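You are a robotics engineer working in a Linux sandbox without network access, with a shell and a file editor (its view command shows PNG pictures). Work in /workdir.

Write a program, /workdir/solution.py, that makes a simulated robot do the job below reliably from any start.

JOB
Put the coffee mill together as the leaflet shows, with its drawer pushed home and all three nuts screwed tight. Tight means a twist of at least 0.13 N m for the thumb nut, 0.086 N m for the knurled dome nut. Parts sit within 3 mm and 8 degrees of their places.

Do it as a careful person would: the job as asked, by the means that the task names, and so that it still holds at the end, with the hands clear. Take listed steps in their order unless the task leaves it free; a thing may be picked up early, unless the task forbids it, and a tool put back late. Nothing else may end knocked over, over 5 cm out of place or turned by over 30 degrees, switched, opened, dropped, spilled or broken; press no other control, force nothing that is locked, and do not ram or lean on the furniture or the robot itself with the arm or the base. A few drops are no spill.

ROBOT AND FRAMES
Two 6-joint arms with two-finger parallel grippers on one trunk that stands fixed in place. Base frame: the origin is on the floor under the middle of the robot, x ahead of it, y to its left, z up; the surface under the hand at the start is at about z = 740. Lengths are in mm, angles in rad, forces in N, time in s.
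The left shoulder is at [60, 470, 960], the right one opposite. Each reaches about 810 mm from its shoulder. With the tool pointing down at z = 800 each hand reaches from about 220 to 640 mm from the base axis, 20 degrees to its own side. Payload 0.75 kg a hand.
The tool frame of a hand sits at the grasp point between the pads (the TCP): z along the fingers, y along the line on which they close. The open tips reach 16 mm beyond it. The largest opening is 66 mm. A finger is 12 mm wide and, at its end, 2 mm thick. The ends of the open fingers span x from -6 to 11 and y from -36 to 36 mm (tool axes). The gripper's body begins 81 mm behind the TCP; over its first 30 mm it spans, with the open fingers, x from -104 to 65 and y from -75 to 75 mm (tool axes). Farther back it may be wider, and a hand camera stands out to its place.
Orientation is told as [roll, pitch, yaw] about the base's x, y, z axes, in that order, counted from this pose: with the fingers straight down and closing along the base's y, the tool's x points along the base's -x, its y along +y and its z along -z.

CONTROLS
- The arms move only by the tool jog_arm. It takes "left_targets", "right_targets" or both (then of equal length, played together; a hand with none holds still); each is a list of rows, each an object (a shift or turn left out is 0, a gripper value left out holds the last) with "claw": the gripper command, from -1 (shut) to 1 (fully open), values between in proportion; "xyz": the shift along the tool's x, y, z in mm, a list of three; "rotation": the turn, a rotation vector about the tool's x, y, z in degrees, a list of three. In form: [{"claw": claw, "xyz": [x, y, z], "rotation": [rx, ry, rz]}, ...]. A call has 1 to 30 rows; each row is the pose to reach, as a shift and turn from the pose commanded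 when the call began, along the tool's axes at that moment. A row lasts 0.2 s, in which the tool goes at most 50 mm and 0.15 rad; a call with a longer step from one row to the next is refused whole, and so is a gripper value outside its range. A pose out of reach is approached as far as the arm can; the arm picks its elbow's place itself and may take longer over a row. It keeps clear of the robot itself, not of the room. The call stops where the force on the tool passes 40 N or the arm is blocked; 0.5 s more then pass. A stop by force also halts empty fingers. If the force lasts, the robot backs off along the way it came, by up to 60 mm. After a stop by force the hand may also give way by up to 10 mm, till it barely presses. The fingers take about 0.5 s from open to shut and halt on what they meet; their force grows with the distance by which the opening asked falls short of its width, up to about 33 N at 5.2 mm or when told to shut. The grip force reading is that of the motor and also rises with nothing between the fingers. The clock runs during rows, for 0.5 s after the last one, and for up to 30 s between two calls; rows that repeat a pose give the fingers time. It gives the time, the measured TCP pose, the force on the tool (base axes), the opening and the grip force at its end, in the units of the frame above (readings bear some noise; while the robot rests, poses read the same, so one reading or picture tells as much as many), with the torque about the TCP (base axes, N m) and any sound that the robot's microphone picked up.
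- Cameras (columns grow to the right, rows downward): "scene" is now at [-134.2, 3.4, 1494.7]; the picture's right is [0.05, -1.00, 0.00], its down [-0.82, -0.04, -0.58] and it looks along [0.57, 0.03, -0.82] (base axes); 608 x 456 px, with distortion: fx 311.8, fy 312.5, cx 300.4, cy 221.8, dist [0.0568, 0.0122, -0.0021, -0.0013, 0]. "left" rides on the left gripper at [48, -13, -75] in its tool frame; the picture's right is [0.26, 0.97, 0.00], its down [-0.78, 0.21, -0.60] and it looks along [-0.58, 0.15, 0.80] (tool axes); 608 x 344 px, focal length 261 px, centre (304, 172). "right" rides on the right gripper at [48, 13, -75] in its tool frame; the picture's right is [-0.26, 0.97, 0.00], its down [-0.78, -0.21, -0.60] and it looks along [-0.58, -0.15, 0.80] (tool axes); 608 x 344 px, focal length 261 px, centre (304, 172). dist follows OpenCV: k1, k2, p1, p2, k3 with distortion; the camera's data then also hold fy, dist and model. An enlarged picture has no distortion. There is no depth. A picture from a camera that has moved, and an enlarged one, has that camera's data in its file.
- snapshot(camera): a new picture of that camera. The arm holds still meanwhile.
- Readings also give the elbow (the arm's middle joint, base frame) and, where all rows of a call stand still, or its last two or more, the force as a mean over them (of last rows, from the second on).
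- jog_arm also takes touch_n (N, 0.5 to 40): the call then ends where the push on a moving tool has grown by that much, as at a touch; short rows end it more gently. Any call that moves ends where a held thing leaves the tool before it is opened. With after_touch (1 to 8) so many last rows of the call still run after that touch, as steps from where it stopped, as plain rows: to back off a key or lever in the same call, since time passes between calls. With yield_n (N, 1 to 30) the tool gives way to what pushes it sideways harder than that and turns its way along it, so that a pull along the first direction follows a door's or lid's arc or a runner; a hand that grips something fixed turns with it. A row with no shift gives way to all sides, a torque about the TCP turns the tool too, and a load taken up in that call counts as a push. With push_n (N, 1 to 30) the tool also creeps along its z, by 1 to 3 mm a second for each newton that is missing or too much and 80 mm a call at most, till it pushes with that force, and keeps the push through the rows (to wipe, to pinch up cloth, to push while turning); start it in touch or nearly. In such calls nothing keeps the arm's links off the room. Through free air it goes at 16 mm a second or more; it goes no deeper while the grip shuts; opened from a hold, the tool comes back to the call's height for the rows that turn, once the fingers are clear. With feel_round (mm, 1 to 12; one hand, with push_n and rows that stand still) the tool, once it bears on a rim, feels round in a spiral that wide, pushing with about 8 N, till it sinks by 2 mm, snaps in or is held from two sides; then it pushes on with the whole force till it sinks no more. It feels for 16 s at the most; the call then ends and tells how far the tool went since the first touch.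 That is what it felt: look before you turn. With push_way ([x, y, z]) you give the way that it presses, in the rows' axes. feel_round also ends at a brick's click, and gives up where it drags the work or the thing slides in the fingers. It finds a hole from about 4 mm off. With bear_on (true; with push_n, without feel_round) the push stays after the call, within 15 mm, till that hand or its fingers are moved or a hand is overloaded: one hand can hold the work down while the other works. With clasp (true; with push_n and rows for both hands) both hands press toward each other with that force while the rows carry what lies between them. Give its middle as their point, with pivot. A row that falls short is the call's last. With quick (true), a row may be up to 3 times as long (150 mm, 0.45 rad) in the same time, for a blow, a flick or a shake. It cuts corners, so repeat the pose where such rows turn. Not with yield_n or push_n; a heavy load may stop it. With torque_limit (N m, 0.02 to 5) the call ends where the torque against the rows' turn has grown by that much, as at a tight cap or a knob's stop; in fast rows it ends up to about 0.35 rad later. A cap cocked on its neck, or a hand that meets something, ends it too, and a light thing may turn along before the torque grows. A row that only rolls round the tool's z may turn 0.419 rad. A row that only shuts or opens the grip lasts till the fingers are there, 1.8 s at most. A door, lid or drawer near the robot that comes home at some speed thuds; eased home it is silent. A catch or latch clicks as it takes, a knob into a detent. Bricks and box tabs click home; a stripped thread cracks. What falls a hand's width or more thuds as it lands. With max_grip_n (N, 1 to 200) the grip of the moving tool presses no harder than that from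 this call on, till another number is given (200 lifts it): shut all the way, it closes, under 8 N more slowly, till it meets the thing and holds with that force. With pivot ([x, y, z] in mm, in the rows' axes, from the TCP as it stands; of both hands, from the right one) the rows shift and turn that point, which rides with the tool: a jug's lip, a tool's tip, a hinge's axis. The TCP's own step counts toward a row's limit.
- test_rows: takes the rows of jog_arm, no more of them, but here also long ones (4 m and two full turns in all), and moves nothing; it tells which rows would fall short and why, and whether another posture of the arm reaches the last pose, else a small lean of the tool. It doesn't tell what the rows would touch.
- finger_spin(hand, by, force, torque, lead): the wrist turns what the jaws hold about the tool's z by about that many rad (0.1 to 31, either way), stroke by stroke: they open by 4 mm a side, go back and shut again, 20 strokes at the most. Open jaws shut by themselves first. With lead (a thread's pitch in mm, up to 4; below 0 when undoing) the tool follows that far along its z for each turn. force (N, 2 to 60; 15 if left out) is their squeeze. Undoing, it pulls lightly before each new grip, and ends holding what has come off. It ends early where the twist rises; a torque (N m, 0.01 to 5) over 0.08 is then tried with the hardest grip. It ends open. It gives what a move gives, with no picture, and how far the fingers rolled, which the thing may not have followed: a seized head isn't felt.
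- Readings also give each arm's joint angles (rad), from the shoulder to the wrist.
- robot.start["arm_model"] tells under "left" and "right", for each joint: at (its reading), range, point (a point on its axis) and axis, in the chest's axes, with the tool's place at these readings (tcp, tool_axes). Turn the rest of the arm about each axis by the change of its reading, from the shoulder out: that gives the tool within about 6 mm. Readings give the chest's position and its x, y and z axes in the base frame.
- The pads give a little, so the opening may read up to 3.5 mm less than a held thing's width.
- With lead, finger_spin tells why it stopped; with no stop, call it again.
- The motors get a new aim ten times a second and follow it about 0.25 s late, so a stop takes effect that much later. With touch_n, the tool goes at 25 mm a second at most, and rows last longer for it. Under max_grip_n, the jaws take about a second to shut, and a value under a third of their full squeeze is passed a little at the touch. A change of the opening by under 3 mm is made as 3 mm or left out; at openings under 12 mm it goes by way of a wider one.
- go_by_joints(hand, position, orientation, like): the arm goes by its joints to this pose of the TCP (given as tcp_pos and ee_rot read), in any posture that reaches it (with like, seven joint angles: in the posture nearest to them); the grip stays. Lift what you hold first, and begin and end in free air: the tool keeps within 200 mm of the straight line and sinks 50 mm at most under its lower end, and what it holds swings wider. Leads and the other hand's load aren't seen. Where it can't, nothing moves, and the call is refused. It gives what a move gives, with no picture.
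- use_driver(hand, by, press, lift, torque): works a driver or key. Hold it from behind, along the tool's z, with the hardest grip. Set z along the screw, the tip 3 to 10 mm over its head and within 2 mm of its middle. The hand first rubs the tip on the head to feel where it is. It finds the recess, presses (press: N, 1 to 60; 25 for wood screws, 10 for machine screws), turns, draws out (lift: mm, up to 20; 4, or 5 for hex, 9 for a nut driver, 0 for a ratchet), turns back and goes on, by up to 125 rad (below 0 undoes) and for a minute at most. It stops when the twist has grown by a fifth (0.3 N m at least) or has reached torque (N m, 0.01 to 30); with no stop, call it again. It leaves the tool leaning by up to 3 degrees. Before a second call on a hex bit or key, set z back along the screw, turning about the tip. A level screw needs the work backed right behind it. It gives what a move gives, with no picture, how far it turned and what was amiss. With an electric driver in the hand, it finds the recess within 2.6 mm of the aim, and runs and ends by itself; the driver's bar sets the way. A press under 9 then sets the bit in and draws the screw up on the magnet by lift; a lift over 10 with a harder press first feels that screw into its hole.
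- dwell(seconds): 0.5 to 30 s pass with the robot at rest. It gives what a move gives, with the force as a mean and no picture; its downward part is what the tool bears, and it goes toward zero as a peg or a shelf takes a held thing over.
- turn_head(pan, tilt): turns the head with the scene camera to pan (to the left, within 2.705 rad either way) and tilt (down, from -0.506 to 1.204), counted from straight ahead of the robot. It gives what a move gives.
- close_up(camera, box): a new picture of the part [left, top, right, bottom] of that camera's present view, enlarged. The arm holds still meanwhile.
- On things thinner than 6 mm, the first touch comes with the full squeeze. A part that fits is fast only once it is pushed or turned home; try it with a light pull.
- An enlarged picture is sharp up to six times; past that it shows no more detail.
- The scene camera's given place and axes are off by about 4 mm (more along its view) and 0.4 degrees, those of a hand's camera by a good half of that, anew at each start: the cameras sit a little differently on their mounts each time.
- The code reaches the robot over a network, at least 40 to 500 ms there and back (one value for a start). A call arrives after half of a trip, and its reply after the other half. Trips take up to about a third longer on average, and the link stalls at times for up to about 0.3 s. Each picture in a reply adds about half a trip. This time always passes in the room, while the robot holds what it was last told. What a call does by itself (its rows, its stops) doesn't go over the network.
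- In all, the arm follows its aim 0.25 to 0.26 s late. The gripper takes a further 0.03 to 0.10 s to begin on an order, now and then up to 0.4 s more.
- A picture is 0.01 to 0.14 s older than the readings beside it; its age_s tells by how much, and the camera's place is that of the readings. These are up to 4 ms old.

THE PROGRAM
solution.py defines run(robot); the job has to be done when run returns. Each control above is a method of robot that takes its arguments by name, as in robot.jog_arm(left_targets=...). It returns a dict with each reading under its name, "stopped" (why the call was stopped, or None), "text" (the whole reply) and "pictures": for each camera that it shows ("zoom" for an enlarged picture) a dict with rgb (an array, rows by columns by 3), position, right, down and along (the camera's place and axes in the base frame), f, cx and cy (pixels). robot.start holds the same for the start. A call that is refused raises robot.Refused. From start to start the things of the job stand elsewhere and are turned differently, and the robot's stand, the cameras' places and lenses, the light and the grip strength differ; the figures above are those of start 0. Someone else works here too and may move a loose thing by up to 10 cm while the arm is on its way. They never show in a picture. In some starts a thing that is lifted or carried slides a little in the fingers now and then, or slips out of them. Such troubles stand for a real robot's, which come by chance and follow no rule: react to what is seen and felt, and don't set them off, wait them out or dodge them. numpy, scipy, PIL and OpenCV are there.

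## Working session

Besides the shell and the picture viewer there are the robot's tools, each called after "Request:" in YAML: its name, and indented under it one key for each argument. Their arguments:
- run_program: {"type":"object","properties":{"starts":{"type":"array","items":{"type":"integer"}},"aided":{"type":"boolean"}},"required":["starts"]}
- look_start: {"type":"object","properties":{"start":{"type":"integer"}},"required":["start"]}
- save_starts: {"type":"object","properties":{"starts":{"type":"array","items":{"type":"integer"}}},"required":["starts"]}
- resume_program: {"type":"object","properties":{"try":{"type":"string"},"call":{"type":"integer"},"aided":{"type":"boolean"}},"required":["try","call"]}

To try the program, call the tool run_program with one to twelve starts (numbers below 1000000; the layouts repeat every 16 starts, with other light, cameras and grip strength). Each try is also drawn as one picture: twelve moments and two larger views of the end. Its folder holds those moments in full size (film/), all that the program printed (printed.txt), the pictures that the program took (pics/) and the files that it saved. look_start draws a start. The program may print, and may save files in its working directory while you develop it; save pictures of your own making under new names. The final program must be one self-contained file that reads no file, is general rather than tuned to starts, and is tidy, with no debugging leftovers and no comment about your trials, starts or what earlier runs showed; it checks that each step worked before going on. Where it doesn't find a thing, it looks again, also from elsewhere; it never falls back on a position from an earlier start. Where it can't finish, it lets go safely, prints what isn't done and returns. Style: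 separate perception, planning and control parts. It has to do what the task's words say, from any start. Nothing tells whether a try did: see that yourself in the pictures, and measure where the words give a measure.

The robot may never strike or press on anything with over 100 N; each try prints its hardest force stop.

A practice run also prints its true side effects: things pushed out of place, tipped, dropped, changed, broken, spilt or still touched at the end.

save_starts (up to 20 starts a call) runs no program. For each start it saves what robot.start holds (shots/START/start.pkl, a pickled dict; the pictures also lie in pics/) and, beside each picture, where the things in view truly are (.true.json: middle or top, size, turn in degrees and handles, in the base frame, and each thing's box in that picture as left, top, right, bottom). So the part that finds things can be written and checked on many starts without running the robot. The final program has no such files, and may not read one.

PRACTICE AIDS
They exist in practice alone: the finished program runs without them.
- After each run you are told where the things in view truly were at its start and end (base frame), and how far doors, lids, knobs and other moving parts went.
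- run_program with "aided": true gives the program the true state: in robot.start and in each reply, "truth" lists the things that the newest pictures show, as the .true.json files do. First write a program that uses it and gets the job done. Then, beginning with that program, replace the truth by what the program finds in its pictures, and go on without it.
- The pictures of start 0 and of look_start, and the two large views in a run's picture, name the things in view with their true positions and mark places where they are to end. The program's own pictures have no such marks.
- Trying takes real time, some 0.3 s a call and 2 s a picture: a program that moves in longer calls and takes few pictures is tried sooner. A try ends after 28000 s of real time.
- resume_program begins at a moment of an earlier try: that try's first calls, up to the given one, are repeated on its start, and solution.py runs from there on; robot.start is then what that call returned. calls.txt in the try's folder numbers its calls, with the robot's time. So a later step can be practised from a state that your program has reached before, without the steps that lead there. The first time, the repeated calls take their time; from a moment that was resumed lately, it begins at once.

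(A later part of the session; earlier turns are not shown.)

```bash
cd /workdir && cat src/h_job.py
```

```text
# =============================================================================
# Control: both hands at the bench.
# =============================================================================

BOX_DOUBT = doubt([8.0, 8.0, 0.3], [0.05, 0.05, 3.0])


class Job:
    """The hands with what is known of the bench, and the sightings that tie them together."""

    def __init__(self, robot):
        self.link = Link(robot)
        self.hands = {name: Hand(self.link, name) for name in ("left", "right")}
        self.arms = {name: hand.arm for name, hand in self.hands.items()}
        self.bench, self.failures = Bench(self.link), 0

    def holder(self, name):
        """The hand that holds a part of a kind, if one does."""
        return next((hand for hand in self.hands.values() if hand.load and hand.load.kind.name == name), None)

    def park(self, hand):
        goal = shift(300.0, 470.0 * np.sign(hand.arm.shoulder[1]), 1080.0) @ TOOL_DOWN
        if length(gap(hand.pose, goal)[:3]) > 30:
            hand.travel_to(goal, self.bench.room(), opening=None if hand.load else FULL_OPENING)

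    def make_way(self, hand):
        for other in self.hands.values():
            if other is not hand:
                self.park(other)

    def park_both(self):
        self.make_way(None)

    def look_round(self):
        self.park_both()
        self.bench.photograph()
        self.bench.survey([hand.load for hand in self.hands.values() if hand.load])

    def sight_box(self, hand, reach, spread=BOX_DOUBT, view=None, screens=(), without=None):
        """Measures where the box is, and with that how the hand stands."""
        box = self.bench.box
        view = view or hand.look()
        shape = [(BOX, HERE), *(part.body for part in self.bench.fitted if part is not without)]
        fit = hand.locate(view, shape, level(box.pose), spread, reach, screens)
        if fit.score < 0.35:
            raise Trouble("the box is not where it was")
        box.pose = fit.pose
        return view

    def sight_part(self, hand, thing, reach, spread):
        view = hand.look(apply(thing.pose, thing.kind.mesh.corners), reach + 4.0)
        fit = hand.locate(view, thing.kind.shape, thing.pose, spread, reach, self.bench.bodies(thing), thing.kind.least)
        if fit.score < thing.kind.least:
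            raise Trouble(f"the {thing.kind.name} is not where it was")
        thing.pose = thing.kind.unrolled(fit.pose)

    def look_at(self, spot, screens=()):
        """Brings a hand's camera over a spot, and gives that hand."""
        name, pose = plan_viewpoint(self.arms, spot, 210.0, self.bench.room(), screens)
        self.make_way(self.hands[name])
        self.hands[name].travel_to(pose, self.bench.room(), opening=FULL_OPENING)
        return self.hands[name]

    def sight_loose(self, hand, kind, pose, eye):
        """Looks closely at a part that seems, from an eye, to lie at a pose. Gives how well it fits, and the part."""
        guesses = list_guesses(kind, pose, eye)
        view = hand.look([apply(guess, kind.mesh.corners) for guess in guesses], 18.0)
        fit = fit_guesses(view, kind, guesses, self.bench.bodies())
        thing = Thing(kind, kind.unrolled(fit.pose))
        self.bench.set_down(thing, view.eye)
        print("  CLOSE", round(fit.score, 2), fit.count, np.round(apply(fit.pose, kind.mesh.middle)), np.round(thing.middle), round(tilt_of(fit.pose)))  #dev
        return fit.score, thing

    def search(self, kind):
        """Looks for a loose part with the hands' cameras, from one place after another, until it is clearly seen.
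        A find that the head's camera has made too counts for more."""
        bench, guess = self.bench, self.bench.nearest(kind.name)
        bench.loose = [thing for thing in bench.loose if thing is not guess]
        finds, clear = [(kind.least + 0.05, None)], kind.least + 0.17
        if guess:
            score, thing = self.sight_loose(self.look_at(guess.middle, bench.bodies()), kind, guess.pose, bench.head[:3, 3])
            finds.append((score + 0.12 * (score > kind.least), thing))
        for spot in plan_search(bench, guess):
            if max(score for score, _ in finds) > clear:
                break
            hand = self.look_at(spot, bench.bodies())
            view = hand.look(spot + rectangle(SCAN, SCAN, 0.0))
            fit = bench.scan(view, kind, spot)
            print("  SCAN", hand.name, np.round(spot), round(fit.score, 2), np.round(apply(fit.pose, kind.mesh.middle)), round(tilt_of(fit.pose)))  #dev
            if fit.score > 0.2:
                finds.append(self.sight_loose(hand, kind, fit.pose, view.eye))
        _, thing = max(finds, key=lambda find: find[0])
        if thing is None:
            raise Trouble(f"no {kind.name} is in sight")
        bench.loose.append(thing)

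    def sight_work(self, hand, reach=4.0, margin=None):
        """Measures, in one picture, how the part sits in the hand and where the box is."""
        view = hand.look() if margin is None else hand.look(apply(hand.carried, hand.load.kind.mesh.corners), margin)
        hand.locate_load(view, self.bench.bodies() if reach < 10 else ())
        self.sight_box(hand, reach, view=view, screens=[(hand.load.kind.mesh, hand.carried)])

    def sight_crank(self):
        """Finds with the head's camera which way the crank points, in degrees from the box's x."""
        bench, crank = self.bench, self.bench.part("crank")
        view = bench.camera.close_up(bench.head, apply(bench.box.pose, [*circle(95.0, CRANK_Z + 36), *circle(100.0, 0.0)]))
        rest = [(BOX, HERE), *(part.body for part in bench.fitted if part is not crank)]
        box = fit_near([view], rest, bench.box.pose, doubt([3, 3, 3], 0.3), 8.0).pose
        guesses = [box @ upright(0.0, 0.0, CRANK_Z, yaw_of(crank.pose) + angle) for angle in range(-40, 41, 4)]
        fit = fit_best(view, crank.kind.shape, guesses, doubt(1.0, [1.0, 1.0, 3.0]), 2.5, [(mesh, box @ pose) for mesh, pose in rest])
        if fit.score < 0.25:
            raise Trouble("the crank is not in sight")
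        crank.pose = upright(0.0, 0.0, CRANK_Z, yaw_of(inverse(box) @ fit.pose))
        print("  crank at %.1f (base %.1f) %.2f" % (yaw_of(crank.pose), yaw_of(fit.pose), fit.score))  #dev
        return yaw_of(crank.pose)

    def sight_fitted(self, hand, part, spread, margin=None, hitches=()):
        """Fits a part where it should sit in the mill, else in some poses in which it may have stuck. All are in the box's frame."""
        bench, mesh = self.bench, part.kind.mesh
        view = hand.look() if margin is None else hand.look(apply(bench.box.pose @ part.pose, mesh.corners), margin)
        self.sight_box(hand, 6.0, view=view, screens=[(mesh, bench.box.pose @ part.pose)], without=part)
        box = bench.box.pose
        others = [(BOX, box), *((other.kind.mesh, box @ other.pose) for other in bench.fitted if other is not part)]
        fit = fit_near([view], part.kind.shape, box @ part.pose, spread, 5.0, others, (0.0,))
        if fit.score < 0.5 and hitches:
            other = fit_best(view, part.kind.shape, [box @ pose for pose in hitches], spread, 4.0, others)
            fit = other if other.score > fit.score + 0.08 else fit
        fit.pose = inverse(box) @ fit.pose
        return fit


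def pick(job, hand, thing, grip):
    """Takes a loose part and lifts it clear."""
    bench, kind = job.bench, thing.kind
    job.make_way(hand)
    hand.travel_to(backed(thing.pose @ grip.pose, STAND_OFF), bench.room(), opening=FULL_OPENING)
    job.sight_part(hand, thing, 20.0, thing.stance.doubt([5, 5, 2], 4.0, 6.0))
    hand.line(backed(thing.pose @ grip.pose, 24.0))
    job.sight_part(hand, thing, 4.0, thing.stance.doubt(1.5, 2.0, 3.0))
    tool = thing.pose @ grip.pose
    hand.settle(backed(tool, 24.0), (grip.opening - grip.width) / 5, way=tool[:3, 2], tries=3)
    hand.line(backed(tool, 12.0), 6.0, opening=grip.opening)
    hand.line(tool, 5.0)
    hand.settle(tool, 0.7)
    held = inverse(hand.pose) @ thing.pose
    opening = hand.grip(0.0)
    print("  opening", opening, g6(tool, hand.pose), hand.reading("grip_force"))  #dev
    if not grip.holds(opening):
        hand.release(grip.opening)
        raise Trouble(f"the {kind.name} is not between the fingers")
    hand.load, hand.hold = Thing(kind, shift(0.0, -apply(held, grip.point)[1], 0.0) @ held), grip
    bench.loose.remove(thing)
    hand.line(raised(hand.pose, max(25.0, 10.0 + bench.room().depth_of(thing.body))), 6.0)
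    hand.locate_load(hand.look(apply(hand.carried, kind.mesh.corners), 12.0))
    print("  held", g6(inverse(grip.pose), hand.load.pose), hand.opening)  #dev


def put_down(job, hand, rests, onward=0.0):
    """Puts what a hand holds on the table, in the best of some poses."""
    bench, kind = job.bench, hand.load.kind
    cost, number = plan_place(hand.arm, hand.load.pose, rests, bench.room(), hand.opening + 14.0, np.minimum(onward, 100.0))
    print("PUT", kind.name, np.round(rests[number][:3, 3]), round(yaw_of(rests[number])), round(tilt_of(rests[number])), cost)  #dev
    if cost == np.inf:
        raise Trouble(f"there is no room to put the {kind.name} down")
    job.make_way(hand)
    hand.travel_to(hand.tool_for(raised(rests[number], 25.0)), bench.room())
    hand.locate_load(hand.look(apply(hand.carried, kind.mesh.corners), 12.0))
    hand.line(hand.tool_for(raised(rests[number], 6.0)), 6.0)
    hand.line(hand.tool_for(raised(rests[number], -4.0)), 2.0)
    print("  put", g6(rests[number], hand.carried), hand.reading("wrist_force"))  #dev
    bench.loose.append(Thing(kind, shift(gap(rests[number], hand.carried)[:3] * [1, 1, 0]) @ rests[number]))
    hand.release(hand.opening + 14.0)


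def take(job, name, goals):
    """The hand that holds a part of a kind, and the number of the goal that it can bring it to.
    Where no grip suits both ends of the way, or a hold has failed twice, the part is put down in between and taken anew."""
    bench, arms, kind = job.bench, job.arms, KINDS[name]
    if not job.holder(name) and (job.failures or not bench.nearest(name)):
        job.search(kind)
    if job.holder(name) and job.failures == 2:
        put_down(job, job.holder(name), *plan_rests(arms, kind, goals, bench.room()))
    for bearable in (14.0, 20.0, 30.0, 60.0):
        hand = job.holder(name)
        if hand is None:
            thing = bench.nearest(name)
            room = bench.room(thing)
            choice = plan_pick(arms, thing, GRIPS[name], goals, room)
            if choice[0] > bearable:
                rests, onward = plan_rests(arms, kind, goals, room)
                detour = plan_pick(arms, thing, GRIPS[name] + SPARE_GRIPS.get(name, []), rests, room, onward)
                choice = min(choice, detour, key=lambda one: one[0])
            if choice[1] is None:
                raise Trouble(f"no hand can take the {name}")
            hand = job.hands[choice[1]]
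            print("PICK", name, hand.name, round(tilt_of(thing.pose @ choice[2].pose @ TOOL_DOWN)), round(choice[0], 1))  #dev
            pick(job, hand, thing, choice[2])
        cost, number = plan_place(hand.arm, hand.load.pose, goals, bench.room(), hand.opening)
        if cost < bearable and hand.hold in GRIPS[name]:
            return hand, number
        put_down(job, hand, *plan_rests(arms, kind, goals, bench.room()))
    raise Trouble(f"the {name} cannot be brought to its place")


DITHERS = [ORIGIN, ORIGIN, *circle(1.2, 0, 3), *circle(2.2, 0, 5)]
HEX_DITHERS = (0, 20, -20, 10, -10, 30, 0, 20, -20, 30)
DRAWER_DITHERS = ((0.0, 0.0), (0.0, 0.0), (0.0, 1.5), (1.2, 0.5), (-1.2, 0.5), (0.0, -1.2))
BLOCKED_N = 6.5


class Insertion:
    """A part in a hand on its way into its place."""

    def __init__(self, job, hand, step, place):
        self.job, self.hand, self.step, self.place, self.load = job, hand, step, place, hand.load

    def aim(self, distance, off=HERE):
        """The tool's pose that holds the part so far short of its place."""
        return self.hand.tool_for(self.job.bench.box.pose @ self.step.short_of(self.place @ off, distance))

    def standing(self, off=HERE):
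        """How far the part is beside its way, and how far short of its place."""
        return self.step.miss(self.place @ off, inverse(self.job.bench.box.pose) @ self.hand.carried)

    def come(self, off=HERE):
        """Brings the part before its way in. The hopper would hide the box there, so that is first sighted from aside."""
        job, hand, start = self.job, self.hand, self.aim(self.step.above, off)
        job.make_way(hand)
        if self.step.name == "hopper":
            across = unit(start[:3, 1] * [1, 1, 0]) * 80.0
            aside = min(shift(across) @ start, shift(-across) @ start, key=lambda pose: strain(hand.arm, pose))
            hand.travel_to(aside, job.bench.room())
            job.sight_work(hand, 15.0)
            hand.line(self.aim(self.step.above, off))
            job.sight_work(hand, 6.0)
        else:
            hand.travel_to(start, job.bench.room())
            job.sight_work(hand, 15.0)

    def feed(self, distance, off=HERE):
        """Moves the part a little, and tells how it then stands."""
        hand = self.hand
        hand.nudge(self.aim(distance, off), apply(hand.load.pose, self.step.point), self.job.bench.box.pose[:3, :3] @ self.step.way)
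        print("  feed %.1f" % distance, np.round(self.standing(off), 1), hand.reading("wrist_force"))  #dev
        return self.standing(off)

    def line_up(self, gate, off):
        """Brings the part straight before a gate."""
        if not gate + 4.0 < self.standing()[1] < gate + 14.0:
            self.hand.line(self.aim(gate + 10.0, off), 6.0)
        self.feed(min(self.standing()[1], gate + 8.0), off)
        self.job.sight_work(self.hand, margin=22.0)
        beside, short = self.standing(off)
        for _ in range(8):
            if beside < 0.8 and short < gate + 4.0:
                break
            beside, short = self.feed(max(short - 2.5, gate + 2.5) if short > gate + 2.5 else max(short, gate + 0.7), off)

    def enter(self, gate):
        """Passes a gate. Where the part bears on the rim, it is lifted and tried a little aside."""
        on_hex = self.step.name == "crank" and gate == self.step.gates[-1]
        for dither, angle in zip(DITHERS, HEX_DITHERS):
            off = turn(Z, angle) if on_hex else shift(dither)
            self.line_up(gate, off)
            (beside, short), pushes, rim = self.standing(off), 0, -np.inf
            for _ in range(9):
                beside, short = self.feed(short if pushes or (beside > 1.4 and short > gate - 1) else short - 2.5, off)
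                if short < gate - 2.5:
                    self.place = self.place @ off if on_hex else self.place
                    return
                if self.hand.reading("wrist_force")[2] > BLOCKED_N:
                    pushes, rim = pushes + 1, short
                elif short < rim - 1.2:
                    pushes, rim = 0, -np.inf
                if pushes == 2 or (pushes and beside < 0.6):
                    break
            print("  BLOCKED", self.step.name, gate)  #dev
        raise Trouble(f"the {self.step.name} does not go in")

    def go_home(self):
        """Passes the gates and lowers the part until it bears."""
        for _ in range(3):
            for gate in self.step.gates:
                if self.standing()[1] > gate - 2.5:
                    self.enter(gate)
            self.hand.line(self.aim(-1.0), 4.0)
            for _ in range(3):
                if self.standing()[1] < 1.5 or self.hand.reading("wrist_force")[2] > BLOCKED_N:
                    break
                self.feed(-1.0)
            self.job.sight_work(self.hand, margin=22.0)
            print("  seen", np.round(self.standing(), 1), self.hand.reading("wrist_force"))  #dev
            if self.standing()[1] < 2.8:
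                return
        raise Trouble(f"the {self.step.name} does not go home")

    def slide_in(self):
        """Brings the drawer into its opening and half way home. Where it meets the wall, it is tried a little aside."""
        for aside, up in DRAWER_DITHERS:
            for distance, height in ((105.0, 5.0), (100.0, 4.0), (96.5, 2.5), (93.5, 1.0), (91.5, 0.3), (88.5, 0.3), (84.5, 0.3)):
                self.feed(distance, shift(aside, 0.0, height + up))
                if distance == 100.0:
                    self.job.sight_work(self.hand)
            self.hand.line(self.aim(79.0, shift(Z * 0.5)), 3.0)
            self.job.sight_work(self.hand, 9.0)
            if self.standing()[1] < 84.0:
                self.hand.line(self.aim(48.0, shift(Z)), 5.0)
                self.job.sight_work(self.hand, 9.0)
                return
            print("  BLOCKED drawer", self.standing())  #dev
            self.hand.line(self.aim(102.0, shift(Z * 2.0)), 5.0)
        raise Trouble("the drawer does not go in")

    def carry_out(self, action):
        """Does an action with the part, and takes the hand clear if that goes wrong. A part that slips out may fall into its place."""
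        try:
            action()
        except Trouble:
            if self.hand.load:
                self.hand.line(self.aim(self.step.above), 6.0)
            else:
                self.let_go()
            raise

    def let_go(self):
        """Opens the hand and draws it back. From now on the part counts as fitted."""
        hand, kind = self.hand, self.load.kind
        held = inverse(self.job.bench.box.pose) @ hand.pose @ self.load.pose
        place = self.place @ turn(Z, yaw_of(inverse(self.place) @ held) if kind.name in ("spindle", "crank") else 0.0)
        if kind.name == "drawer":
            place = self.step.short_of(place, self.step.miss(place, held)[1])
        self.job.bench.fitted.append(Thing(kind, place @ CRANK_DROOP if kind.name == "crank" else place))
        hand.release(hand.hold.width + 14.0)


class Screwing:
    """A hand that turns a nut down its thread, stroke by stroke."""

    def __init__(self, job, nut, thread):
        self.job, self.nut, self.thread = job, nut, thread
        self.seat = np.r_[nut.pose[:2, 3], thread.seat]
        name, self.stance = plan_strokes({name: job.arms[name] for name in thread.hands}, job.bench.box.pose, self.seat, thread)
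        self.hand, self.width, self.idle = job.hands[name], GRIPS[nut.kind.name][0].width, []

    def tool(self, angle):
        return self.job.bench.box.pose @ self.stance @ turn(Z, angle, PIVOT)

    def come(self):
        """Brings the open fingers round the nut."""
        job, hand = self.job, self.hand
        hand.travel_to(backed(self.tool(0.0), 50.0), job.bench.room(), opening=FULL_OPENING)
        job.sight_box(hand, 15.0)
        hand.line(backed(self.tool(0.0), 20.0))
        job.sight_box(hand, 5.0)
        hand.line(backed(self.tool(0.0), 12.0), 6.0, opening=self.width + 16.0)
        hand.line(self.tool(0.0), 5.0)
        hand.settle(self.tool(0.0), 0.9, PIVOT)
        hand.grip(self.width + 7.0)

    def height(self):
        """Looks how far the nut stands over its seat, and sets the hand round it anew."""
        hand = self.hand
        hand.roll(self.tool(0.0), PIVOT, quick=True)
        hand.grip(self.width + 16.0)
        fit = self.job.sight_fitted(hand, self.nut, doubt([0.5, 0.5, 3.0], 0.7), 30.0)
        if fit.score < 0.25:
            raise Trouble(f"the {self.nut.kind.name} is not on its thread")
        self.nut.pose = shift(*self.seat[:2], fit.pose[2, 3])
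        print("  off", g6(self.tool(0.0), hand.pose))  #dev
        hand.settle(self.tool(0.0), 1.5, PIVOT)
        hand.grip(self.width + 7.0)
        print("  height %.1f" % (fit.pose[2, 3] - self.seat[2]), np.round(self.idle[-6:], 2))  #dev
        return fit.pose[2, 3] - self.seat[2]

    def take_hold(self, angle):
        for _ in range(3):
            self.hand.roll(self.tool(angle), PIVOT, quick=True)
            if length(self.hand.miss(self.tool(angle), PIVOT)[:3]) > 3.0:
                print("  crept", g6(self.tool(angle), self.hand.pose))  #dev
                self.hand.settle(self.tool(angle), 1.8, PIVOT, tries=3)
            if -4.0 < self.hand.grip(0.0) - self.width < 2.0:
                return
            print("  MISSED", self.hand.opening, g6(self.tool(angle), self.hand.pose))  #dev
            self.hand.grip(self.width + 7.0)
            self.height()
        raise Trouble(f"the {self.nut.kind.name} is not between the fingers")

    def stroke(self):
        """Turns the nut on by a quarter, and tells whether it went freely."""
        self.take_hold(-STROKE)
        free = self.hand.roll(self.tool(STROKE), PIVOT, torque_limit=0.1)["stopped"] is None
        self.idle += [self.hand.twist] if free else []
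        self.hand.grip(self.width + 7.0)
        return free

    def tighten(self):
        """Turns the nut on in small steps up to the wanted twist, and gives the twist that it bore."""
        friction, twists, borne = np.median(self.idle or [0.1]), [], 0.0
        self.take_hold(-26.0)
        for angle in np.arange(-20.0, 31.0, 5.0):
            self.hand.roll(self.tool(angle), PIVOT)
            twists.append(self.hand.twist - friction)
            borne = max(borne, sum(twists[-3:]) / 3)
            if borne >= self.thread.wanted or self.hand.opening < self.width - 4.0:
                break
        print("  twists", np.round(twists, 2), round(friction, 3), self.hand.opening)  #dev
        self.hand.grip(self.width + 7.0)
        return borne

    def screw_down(self):
        """Runs the nut down, and tightens it when it bears on its seat. Gives False if it only spins there."""
        spins = 0
        for _ in range(12):
            free = all(self.stroke() for _ in range(7))
            low = self.height() < 3.0
            spins += low and free
            if spins == 4:
                return False
            if low and not free:
                twists = [self.tighten()]
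                while len(twists) < 4 and 0.05 < twists[-1] < self.thread.wanted:
                    twists.append(self.tighten())
                if max(twists) >= self.thread.least + 0.04:
                    return True
        raise Trouble(f"the {self.nut.kind.name} does not come tight")

    def turn_spindle(self, angle):
        """Turns the tight nut, and with it the spindle and the crank, by up to a stroke to the left."""
        half = np.clip(angle / 2, -STROKE, STROKE)
        self.take_hold(half)
        self.hand.roll(self.tool(-half), PIVOT, rows_each=2)
        self.hand.grip(self.width + 7.0)
        return 2 * half

    def leave(self):
        self.hand.roll(self.tool(0.0), PIVOT, quick=True)
        self.hand.grip(self.width + 16.0)
        self.hand.line(backed(self.hand.pose, 50.0))
```

```bash
cd /workdir && cat src/i_steps.py src/j_run.py
```

```text
# =============================================================================
# Control: the steps of the job.
# =============================================================================


def get_bearings(job):
    """Measures the cameras' and joints' errors, and finds the parts and the front of the box."""
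    bench = job.bench
    for hand in job.hands.values():
        hand.find_mount()
    job.look_round()
    surveyed, places, views = bench.box.pose, [], []
    for hand in job.hands.values():
        bench.box.pose = level(surveyed)
        hand.travel_to(plan_viewpoint({hand.name: hand.arm}, apply(bench.box.pose, Z * 50), 190.0, bench.room())[1], bench.room())
        view = job.sight_box(hand, 45.0, doubt([12.0, 12.0, 0.3], [0.05, 0.05, 0.7]))
        places.append(bench.box.pose)
        views.append((view, bench.box.pose))
        job.park(hand)
    bench.box.pose = surveyed
    bench.aim_head(between(*places, 0.5))
    bench.box.pose = level(between(*places, 0.5))
    bench.survey()
    views.append((bench.plan, bench.box.pose))
    if sum(opening_shows(view, box) - opening_shows(view, box @ turn(Z, 180)) for view, box in views) < 0:
        bench.box.pose = bench.box.pose @ turn(Z, 180)


def empty_hands(job):
    for hand in job.hands.values():
        if hand.load:
            put_down(job, hand, list_rests(hand.load.kind, job.bench.room()))


def move_box(job, within=12.0):
    """Slides the empty box to where both hands reach it, with its opening to the left."""
    bench = job.bench
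    for leeway in np.linspace(within, 30.0, 6):
        box = level(bench.box.pose)
        way = plan_box_way(box, Room(bench.bodies(bench.box) + bench.boards))
        miss = gap(box, way[-1])
        if length(miss[:2]) < leeway and abs(np.degrees(miss[5])) < leeway / 2:
            return
        empty_hands(job)
        name, grip, stroke = plan_box_stroke(job.arms, way, bench.room(bench.box))
        if name is None:
            raise Trouble("no hand can take the box")
        hand = job.hands[name]
        job.make_way(hand)
        hand.travel_to(backed(box @ grip.pose, STAND_OFF), bench.room(), opening=grip.opening)
        job.sight_box(hand, 20.0)
        hand.line(backed(bench.box.pose @ grip.pose, 20.0))
        job.sight_box(hand, 6.0)
        hand.settle(backed(bench.box.pose @ grip.pose, 18.0), 1.0)
        hand.line(bench.box.pose @ grip.pose, 6.0)
        hand.settle(bench.box.pose @ grip.pose, 1.5)
        hand.grip(0.0)
        held = inverse(level(bench.box.pose)) @ hand.pose
        path = [hand.joints_for(pose @ held) for pose in stroke[1:]]
        for part in np.array_split(path, 1 + len(path) // 20):
            if hand.play(part)["stopped"]:
                break
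        bench.box.pose = level(hand.pose @ inverse(held))
        hand.grip(grip.opening)
        hand.line(backed(hand.pose, 45.0))
        job.sight_box(hand, 15.0)
    raise Trouble("the box does not come to its place")


def fit_drawer(job, step):
    """Slides the drawer half way in. One that has slipped out on that way is looked for anew."""
    bench, place = job.bench, step.places[0]
    bench.fitted.clear()
    move_box(job, 30.0)
    hand, _ = take(job, "drawer", [bench.box.pose @ step.short_of(place, 46.0)])
    insertion = Insertion(job, hand, step, place)
    insertion.come(shift(Z * 6.0))
    insertion.carry_out(insertion.slide_in)
    print("  drawer", g6(place, inverse(bench.box.pose) @ hand.carried), hand.reading("wrist_force"))  #dev
    insertion.let_go()


def push_drawer(job, step):
    """Pushes the drawer with a fingertip on either side of its knob, until it is seen to be home."""
    bench, hand, place = job.bench, job.hands["left"], step.places[0]
    drawer = bench.part("drawer")

    def before(pose, distance, height=0.0):
        return raised(bench.box.pose @ step.short_of(pose, distance) @ DRAWER_PUSH.pose, height)

    job.make_way(hand)
    hand.travel_to(before(drawer.pose, 45.0, 15.0), bench.room(), opening=FULL_OPENING)
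    job.sight_box(hand, 15.0, without=drawer, screens=[(DRAWER, bench.box.pose @ drawer.pose)])
    for enough, beyond in ((1.0, 3.5), (1.5, 5.5), (2.0, 7.5), (2.5, None)):
        fit = job.sight_fitted(hand, drawer, doubt([0.5, 3, 0.5], 0.5), hitches=step.hitches(place))
        print("  CHECK drawer", g6(place, fit.pose), round(fit.score, 2))  #dev
        if fit.score < 0.3:
            raise Trouble("the drawer is not in sight")
        short = step.miss(place, fit.pose)[1]
        drawer.pose = place if short < enough else step.short_of(place, short)
        if short < enough:
            return
        if beyond:
            hand.line(before(drawer.pose, 20.0), opening=DRAWER_PUSH.opening)
            hand.settle(before(drawer.pose, 16.0), 1.5)
            hand.line(before(place, 8.0), 6.0)
            hand.line(before(place, -beyond), 2.0)
            hand.line(before(place, 45.0, 15.0), opening=FULL_OPENING)
            drawer.pose = place
    raise Trouble("the drawer does not go home")


def lower_part(job, step):
    """Takes a part and lowers it into its place, and gives the hand that did it."""
    bench, places = job.bench, plan_places(step, job.bench)
    hand, number = take(job, step.name, [bench.box.pose @ place for place in places])
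    insertion = Insertion(job, hand, step, places[number])
    insertion.come()
    insertion.carry_out(insertion.go_home)
    insertion.let_go()
    return hand


def fit_part(job, step):
    """Sees to it that a part sits in its place. One that is seen to hang on its way there is taken out again."""
    bench = job.bench
    for _ in range(3):
        if len(bench.fitted) > STEPS.index(step):
            hand, margin, least = job.look_at(apply(bench.box.pose, bench.fitted[-1].middle)), 50.0, 0.4
            job.sight_box(hand, 20.0, without=bench.fitted[-1])
        else:
            hand, margin, least = lower_part(job, step), None, 0.25
        part = bench.fitted[-1]
        fit = job.sight_fitted(hand, part, doubt([2.0, 2.0, 1.5], 2.0), margin, step.hitches(part.pose))
        print("  CHECK", step.name, g6(part.pose, fit.pose), round(fit.score, 2))  #dev
        beside, short = step.miss(part.pose, fit.pose)
        if fit.score >= least and beside < 4.0 and short < 6.5 and np.degrees(length(gap(part.pose, fit.pose)[3:])) < 8.0:
            return
        bench.fitted.remove(part)
        if fit.score < least:
            raise Trouble(f"the {step.name} is not seen in its place")
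        bench.loose.append(Thing(part.kind, bench.box.pose @ fit.pose))
    raise Trouble(f"the {step.name} does not stay in its place")


def turn_over(job, step):
    """Takes a thumb nut off its stud and puts it back on its other end."""
    bench, nut = job.bench, job.bench.fitted.pop()
    bench.loose.append(plan_turn_over(job.arms, nut.kind, bench.box.pose @ nut.pose, bench.room()))
    job.failures = 0
    fit_part(job, step)


def screw_thumb_nut(job, step):
    """Both ends of a thumb nut look alike, so one that does not take the thread is tried the other way up."""
    if job.failures:
        fit_part(job, step)
    for turned in range(3):
        if turned:
            turn_over(job, step)
        screwing = Screwing(job, job.bench.part(step.name), step.thread)
        job.make_way(screwing.hand)
        screwing.come()
        try:
            if screwing.screw_down():
                return
        finally:
            screwing.leave()
    raise Trouble("the thumb nut does not take the thread")


def screw_dome_nut(job, step):
    """The spindle turns freely, so the left hand stands in the crank's way meanwhile."""
    bench, left = job.bench, job.hands["left"]
    if job.failures:
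        fit_part(job, step)
    left.travel_to(raised(backed(plan_block(bench.box.pose), 80.0), 30.0), bench.room(), opening=FULL_OPENING)
    job.sight_box(left, 30.0)
    left.line(backed(plan_block(bench.box.pose), 50.0))
    job.sight_box(left, 8.0)
    left.grip(0.0)
    left.line(plan_block(bench.box.pose), 8.0)
    left.settle(plan_block(bench.box.pose), 2.5)
    screwing = Screwing(job, bench.part(step.name), step.thread)
    try:
        screwing.come()
        bench.part("crank").pose = upright(0.0, 0.0, CRANK_Z, BLOCK_HEADING + 14.0 - yaw_of(bench.box.pose))
        if not screwing.screw_down():
            raise Trouble("the dome nut only spins")
    finally:
        screwing.leave()
        left.line(backed(shift(left.pose[:3, 1] * -8.0) @ left.pose, 70.0))
        job.park(left)


def point_crank(job, step):
    """Turns the crank to the side that the leaflet shows."""
    crank, screwing = job.bench.part("crank"), Screwing(job, job.bench.part(step.name), step.thread)
    angle = -job.sight_crank()
    screwing.come()
    try:
        for _ in range(6):
            crank.pose = turn(Z, screwing.turn_spindle(angle)) @ crank.pose
            angle = -job.sight_crank()
            if abs(angle) < 2.0:
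                return
    finally:
        screwing.leave()
    if abs(angle) > 6.0:
        raise Trouble("the crank does not stay where it is turned")

# =============================================================================
# The job.
# =============================================================================

TRIES = 5
TASKS = [("find the parts", get_bearings, None), ("bring the box within reach", move_box, None),
         ("put in the drawer", fit_drawer, STEPS[0]), ("push the drawer home", push_drawer, STEPS[0]),
         ("put in the ring burr", fit_part, STEPS[1]), ("put in the spindle", fit_part, STEPS[2]),
         ("put on the hopper", fit_part, STEPS[3]),
         ("put on the first thumb nut", fit_part, STEPS[4]), ("tighten the first thumb nut", screw_thumb_nut, STEPS[4]),
         ("put on the second thumb nut", fit_part, STEPS[5]), ("tighten the second thumb nut", screw_thumb_nut, STEPS[5]),
         ("put on the crank", fit_part, STEPS[6]),
         ("put on the dome nut", fit_part, STEPS[7]), ("tighten the dome nut", screw_dome_nut, STEPS[7]),
         ("turn the crank as the leaflet shows", point_crank, STEPS[7]),
         ("see that the drawer is still home", push_drawer, STEPS[0])]


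def attempt(job, name, action, step):
    """Does a task. After trouble it looks at the whole bench again and starts the task anew."""
    for failures in range(TRIES):
        job.failures = failures
        try:
            if failures:
                job.look_round()
            action(job, *([step] if step else []))
            return True
        except Trouble as trouble:
            print(f"Could not {name}: {trouble}.")
            on_trouble(job)  #dev
    return False


def work(job, tasks):
    for number, task in enumerate(tasks):
        if not attempt(job, *task):
            return [name for name, _, _ in tasks[number:]]
        on_done(job, task[0])  #dev
    return []


def run(robot):
    job = Job(robot)
    undone = work(job, TASKS)
    for action in (empty_hands, Job.park_both):
        try:
            action(job)
        except Trouble as trouble:
            print(f"Could not clear the hands: {trouble}.")
    print("Not done: " + ", ".join(undone) + "." if undone else "The coffee mill is put together.")
```

```bash
cd /workdir && cat src/g_hand.py
```

```text
# =============================================================================
# Control: the hands.
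# =============================================================================


class Trouble(Exception):
    """A step did not go as it should."""


class Link:
    """The robot's calls, with the newest readings kept."""

    def __init__(self, robot):
        self.robot, self.readings = robot, robot.start

    def call(self, name, **arguments):
        try:
            reply = getattr(self.robot, name)(**arguments)
        except self.robot.Refused as refusal:
            raise Trouble(f"{name} was refused: {refusal}") from refusal
        if "left_tcp_pos" in reply:
            self.readings = reply
        return reply


SAG = np.array([0.0, -17.0, -9.0, 0.0, 1.0, 0.0]) / 1000
BIG = np.array([True, True, True, False, False, False])
MOST_SLACK = np.array([20.0, 60.0, 40.0, 6.0, 6.0, 6.0]) / 1000
OFFSET_SPREAD = np.array([25.0, 20.0, 25.0, 60.0, 50.0, 50.0]) / 1000
OFFSET_DRIFT = np.array([2.0, 2.5, 3.0, 6.0, 6.0, 6.0]) / 1000
ROW_TURN = 0.12


def claw_for(opening):
    return float(np.clip(2 * opening / FULL_OPENING - 1, -1.0, 1.0))


class Hand:
    """One arm with its gripper and camera. Its poses are true ones, as far as they are known."""

    def __init__(self, link, name):
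        self.link, self.name = link, name
        start = link.robot.start
        self.arm = Kinematics(start["arm_model"][name], np.array(start["chest position"]))
        self.camera = Camera(link, name, start["pictures"][name])
        self.mount = inverse(self.read) @ View(start["pictures"][name]).pose
        self.slack, self.offsets, self.travel = np.zeros(6), np.zeros(6), 0.0
        self.load, self.hold = None, None
        at_tool = self.arm.jacobian(self.joints)[:3] / 6.0
        self.doubt = np.linalg.inv(np.diag(OFFSET_SPREAD ** -2) + at_tool.T @ at_tool)

    def reading(self, key):
        return np.array(self.link.readings[f"{self.name}_{key}"])

    @property
    def read(self):
        """The tool's pose as the motors tell it."""
        return pose_of(Rotation.from_euler("xyz", self.reading("ee_rot")).as_matrix(), self.reading("tcp_pos")) @ TOOL_DOWN

    @property
    def pose(self):
        return self.arm.forward(self.joints + self.offsets)

    @property
    def joints(self):
        return self.arm.solve(self.read)

    @property
    def opening(self):
        return float(self.reading("gripper_width"))

    @property
    def twist(self):
        """The torque against a roll about the tool's z, with the wrist's friction in it."""
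        return float(-self.reading("ft_torque") @ self.pose[:3, 2])

    def joints_for(self, pose):
        return self.arm.solve(pose) - self.offsets

    def friction(self, joints):
        """How far the command has to lead each of the three big joints before it moves."""
        reach = length((self.arm.frames(joints)[1] - self.arm.shoulder)[:2])
        return np.array([3.5, np.clip(0.06 * reach - 16.0, 8.0, 18.0), 5.5, 0.0, 0.0, 0.0]) / 1000

    def play(self, path, opening=None, rows_each=1, lead=None, **options):
        """Goes through joint angles, a row each. The big joints get a lead; the wrist's misses count half, as they scatter."""
        start = before = self.joints
        origin = inverse(self.arm.forward(start + SAG + self.slack))
        slack, poses = self.slack * BIG if lead is None else lead, [HERE]
        for joints in path:
            way = np.clip((joints - before) / 0.002, -1.0, 1.0)
            slack = slack + way * np.maximum(self.friction(joints) - np.sign(way) * slack, 0.0)
            last, pose, before = poses[-1], origin @ self.arm.forward(joints + SAG + slack), joints
            step = gap(last, pose)
            count = max(rows_each, 1 + int(max(length(step[:3]) / 48.0, length(step[3:]) / (0.4 if options.get("quick") else 0.145))))
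            poses += [between(last, pose, (k + 1) / count) for k in range(count)]
        claw = {} if opening is None else {"claw": claw_for(opening)}
        rows = [{"xyz": pose[:3, 3].tolist(), "rotation": np.degrees(rotvec_of(pose)).tolist(), **claw} for pose in poses[1:31]]
        reply = self.link.call("jog_arm", **{f"{self.name}_targets": rows}, **options)
        slid = np.clip(np.abs(self.joints - start) / 0.08, 0.0, 1.0)
        slack = slack + (before - self.joints) * np.where(BIG, 1.0 - slid, 0.5)
        self.slack = np.zeros(6) if reply["stopped"] else np.clip(slack, -MOST_SLACK, MOST_SLACK)
        self.travel += 0.05 + length((self.joints - start)[:5]) + 0.1 * abs((self.joints - start)[5])
        if self.load and self.opening < max(self.hold.width - 6.0, self.hold.width / 3):
            name, self.load = self.load.kind.name, None
            raise Trouble(f"the {name} has slipped out of the fingers")
        return reply

    def follow(self, course, step, **options):
        """Goes along joint angles that are given as a function from 0 to 1, at step mm a row."""
        shares = np.linspace(0.0, 1.0, 21)
        poses = [self.arm.forward(course(share)) for share in shares]
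        steps = np.array([gap(a, b) for a, b in zip(poses, poses[1:])])
        rates = np.maximum(np.linalg.norm(steps[:, :3], axis=1) / step, np.linalg.norm(steps[:, 3:], axis=1) / ROW_TURN)
        marks = np.r_[0.0, np.cumsum(rates + 1e-6)]
        count = int(np.ceil(marks[-1]))
        path = [course(share) for share in np.interp(np.arange(1, count + 1) / count * marks[-1], marks, shares)]
        for part in np.array_split(path, 1 + count // 27):
            reply = self.play(part, **options)
            if reply["stopped"]:
                break
        return reply

    def line(self, goal, step=15.0, **options):
        """Goes to a pose in a straight line."""
        start = self.pose
        return self.follow(lambda share: self.joints_for(between(start, goal, share)), step, **options)

    def travel_to(self, goal, room, opening=None):
        """Goes to a pose over whatever is in the way."""
        solid = hand_solid(max(self.opening, opening or 0.0), *([self.load.body] if self.load else []))
        course = plan_way(self.arm, room, solid, self.joints + self.offsets, self.arm.solve(goal))
        return self.follow(lambda share: course(share) - self.offsets, 25.0 if self.load else 35.0, opening=opening)

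    @property
    def carried(self):
        """The pose of what the hand holds."""
        return self.pose @ self.load.pose

    def tool_for(self, pose):
        """The tool's pose that brings what it holds to a pose."""
        return pose @ inverse(self.load.pose)

    def miss(self, goal, point):
        return gap(self.pose @ shift(point), goal @ shift(point))

    def nudge(self, goal, point=ORIGIN, way=Z, **options):
        """One small move of a point that rides with the tool. It is most exact across a way, and spares the big joints."""
        joints = self.joints
        weights = np.eye(6) / 0.009
        weights[:3, :3] = np.eye(3) / 0.5 - np.outer(way, way) * (1 / 0.5 - 1 / 1.0)
        effect = self.arm.jacobian(joints + self.offsets)
        effect[:3] -= cross_matrix(goal[:3, :3] @ point) @ effect[3:]
        effect, miss, choices = weights @ effect, weights @ self.miss(goal, point), []
        for free in product((False, True), repeat=3):
            used, step = np.r_[free, True, True, True], np.zeros(6)
            step[used] = np.linalg.lstsq(effect[:, used], miss, rcond=None)[0]
            turned_round = (step * self.slack < 0) * np.minimum(np.abs(self.slack) / 0.01, 1.0) * BIG
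            choices.append((length(effect @ step - miss) ** 2 + 0.2 * sum(free) + 1.5 * turned_round.sum(), step))
        return self.play([joints + min(choices, key=lambda choice: choice[0])[1]], rows_each=3, **options)

    def settle(self, goal, within=1.0, point=ORIGIN, way=Z, tries=5):
        """Brings a point that rides with the tool to its place, and the tool nearly to its axes."""
        for _ in range(tries):
            miss = self.miss(goal, point)
            along = miss[:3] @ way
            if max(length(miss[:3] - way * along), abs(along) * 0.6, length(miss[3:]) * 70.0) < within:
                break
            self.nudge(goal, point, way)

    def roll(self, goal, point, **options):
        """Turns the upright tool to a goal's heading with the wrist alone, and keeps a point of it over the goal's.
        The big joints creep meanwhile, so they are given a slight lead towards the goal."""
        first, last = self.joints + self.offsets, self.arm.solve(goal)
        lead = np.clip(2.0 * (last - first), -0.6 * self.friction(first), 0.6 * self.friction(first))
        joints, path = first.copy(), []
        for share in np.linspace(0.0, 1.0, 2 + int(abs(last[5] - first[5]) / (0.38 if options.get("quick") else 0.13)))[1:]:
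            joints[5] = first[5] + (last[5] - first[5]) * share
            for _ in range(2):
                here, effect = self.arm.forward(joints), self.arm.jacobian(joints)[:, 3:5]
                effect = effect[:3] - cross_matrix(here[:3, :3] @ point) @ effect[3:]
                joints[3:5] += np.linalg.solve(effect[:2], (apply(goal, point) - apply(here, point))[:2])
            path.append(joints - self.offsets)
        return self.play(path, lead=lead, **options)

    def grip(self, opening, **options):
        """Opens or shuts the fingers to so many mm, and tells the opening that they come to."""
        self.link.call("jog_arm", **{f"{self.name}_targets": [{"claw": claw_for(opening)}]}, **options)
        return self.opening

    def release(self, opening):
        """Opens the fingers to so many mm, draws them back, and opens them fully."""
        self.load = None
        self.grip(opening)
        self.line(backed(self.pose, 55.0))
        self.grip(FULL_OPENING)

    def look(self, points=None, margin=0.0):
        view = self.camera.close_up(self.pose @ self.mount, points, margin)
        view.screens = [(finger_screen(self.opening), self.pose)]
        return view

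    def locate(self, view, shape, expected, own_doubt, reach, screens=(), least=0.35):
        """Fits a resting thing in a view of this hand, and learns from it how far the joints' readings are off."""
        self.doubt = self.doubt + np.diag(OFFSET_DRIFT ** 2) * min(self.travel, 1.0)
        self.travel, before = 0.0, self.pose
        effect = -self.arm.jacobian(self.joints + self.offsets)
        effect[:3] -= cross_matrix(expected[:3, 3] - before[:3, 3]) @ effect[3:]
        spread = effect @ self.doubt @ effect.T + own_doubt
        roll = np.degrees(np.sqrt(np.trace(spread[3:, 3:]) / 3))
        rolls = np.arange(-2, 3) * 3.0 if roll > 2 else (-2.0, 0.0, 2.0) if roll > 0.8 else (0.0,)
        fit = fit_near([view], shape, expected, spread, reach, screens, rolls, (0.95, 1.0, 1.05) if reach > 12 else (1.0,))
        if fit.score >= least:
            gain = self.doubt @ effect.T @ np.linalg.inv(spread)
            self.offsets = self.offsets + gain @ gap(expected, fit.pose)
            self.doubt = self.doubt - gain @ (spread - fit.covariance) @ gain.T
            change = self.pose @ inverse(before)
            fit.pose, view.pose = change @ fit.pose, change @ view.pose
            view.screens = [(mesh, change @ pose) for mesh, pose in view.screens]
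        return fit

    def locate_load(self, view, screens=()):
        """Fits what the hand holds in a view of its own. It may have slid down or swung round between the pads."""
        tool, load = self.pose, self.load
        play = doubt([1.5, 0.3, 1.5], [0.6, 3.0, 0.6], -load.pose[:3, 3])
        play[3:, 3:] += np.outer(load.pose[:3, 2], load.pose[:3, 2]) * np.radians(load.kind.twist) ** 2
        axes = np.kron(np.eye(2), tool[:3, :3])
        play = axes @ play @ axes.T
        fit = fit_near([view], load.kind.shape, self.carried, play, 4.0, screens, (0.0,))
        down = unit(-tool[2, :3] * [1, 0, 1])
        guesses = [tool @ shift(down * drop) @ turn(Y, swing, PIVOT) @ load.pose
                   for drop in np.arange(0.0, load.kind.slide + 1, 4.0) for swing in range(-18, 19, 6) if drop or swing]
        slid = fit_best(view, load.kind.shape, guesses, play, 2.5, screens, max(20, fit.count // 2))
        if slid.score > fit.score + 0.06 and slid.count > fit.count / 2:
            print("  SLID", g6(self.carried, slid.pose), fit.score, slid.score)  #dev
            fit = slid
        if fit.score >= load.kind.least:
            load.pose = inverse(tool) @ fit.pose
        return fit

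    def find_mount(self):
        """Finds from the open fingers how the camera sits on the hand."""
        fingers = finger_lines(self.opening)
        view = self.camera.close_up(self.mount, [[4, -33, 16], [4, 33, 16], [0, -36, -14], [0, 36, -14]], 8.0)
        fit = fit_near([view], [(fingers, HERE)], HERE, doubt(3.0, 0.2, view.eye), 13.0, (), (0.0,), np.arange(0.85, 1.16, 0.03))
        if fit.score < 0.55:
            raise Trouble(f"the {self.name} camera does not show the fingers clearly")
        self.mount = inverse(fit.pose) @ self.mount
```

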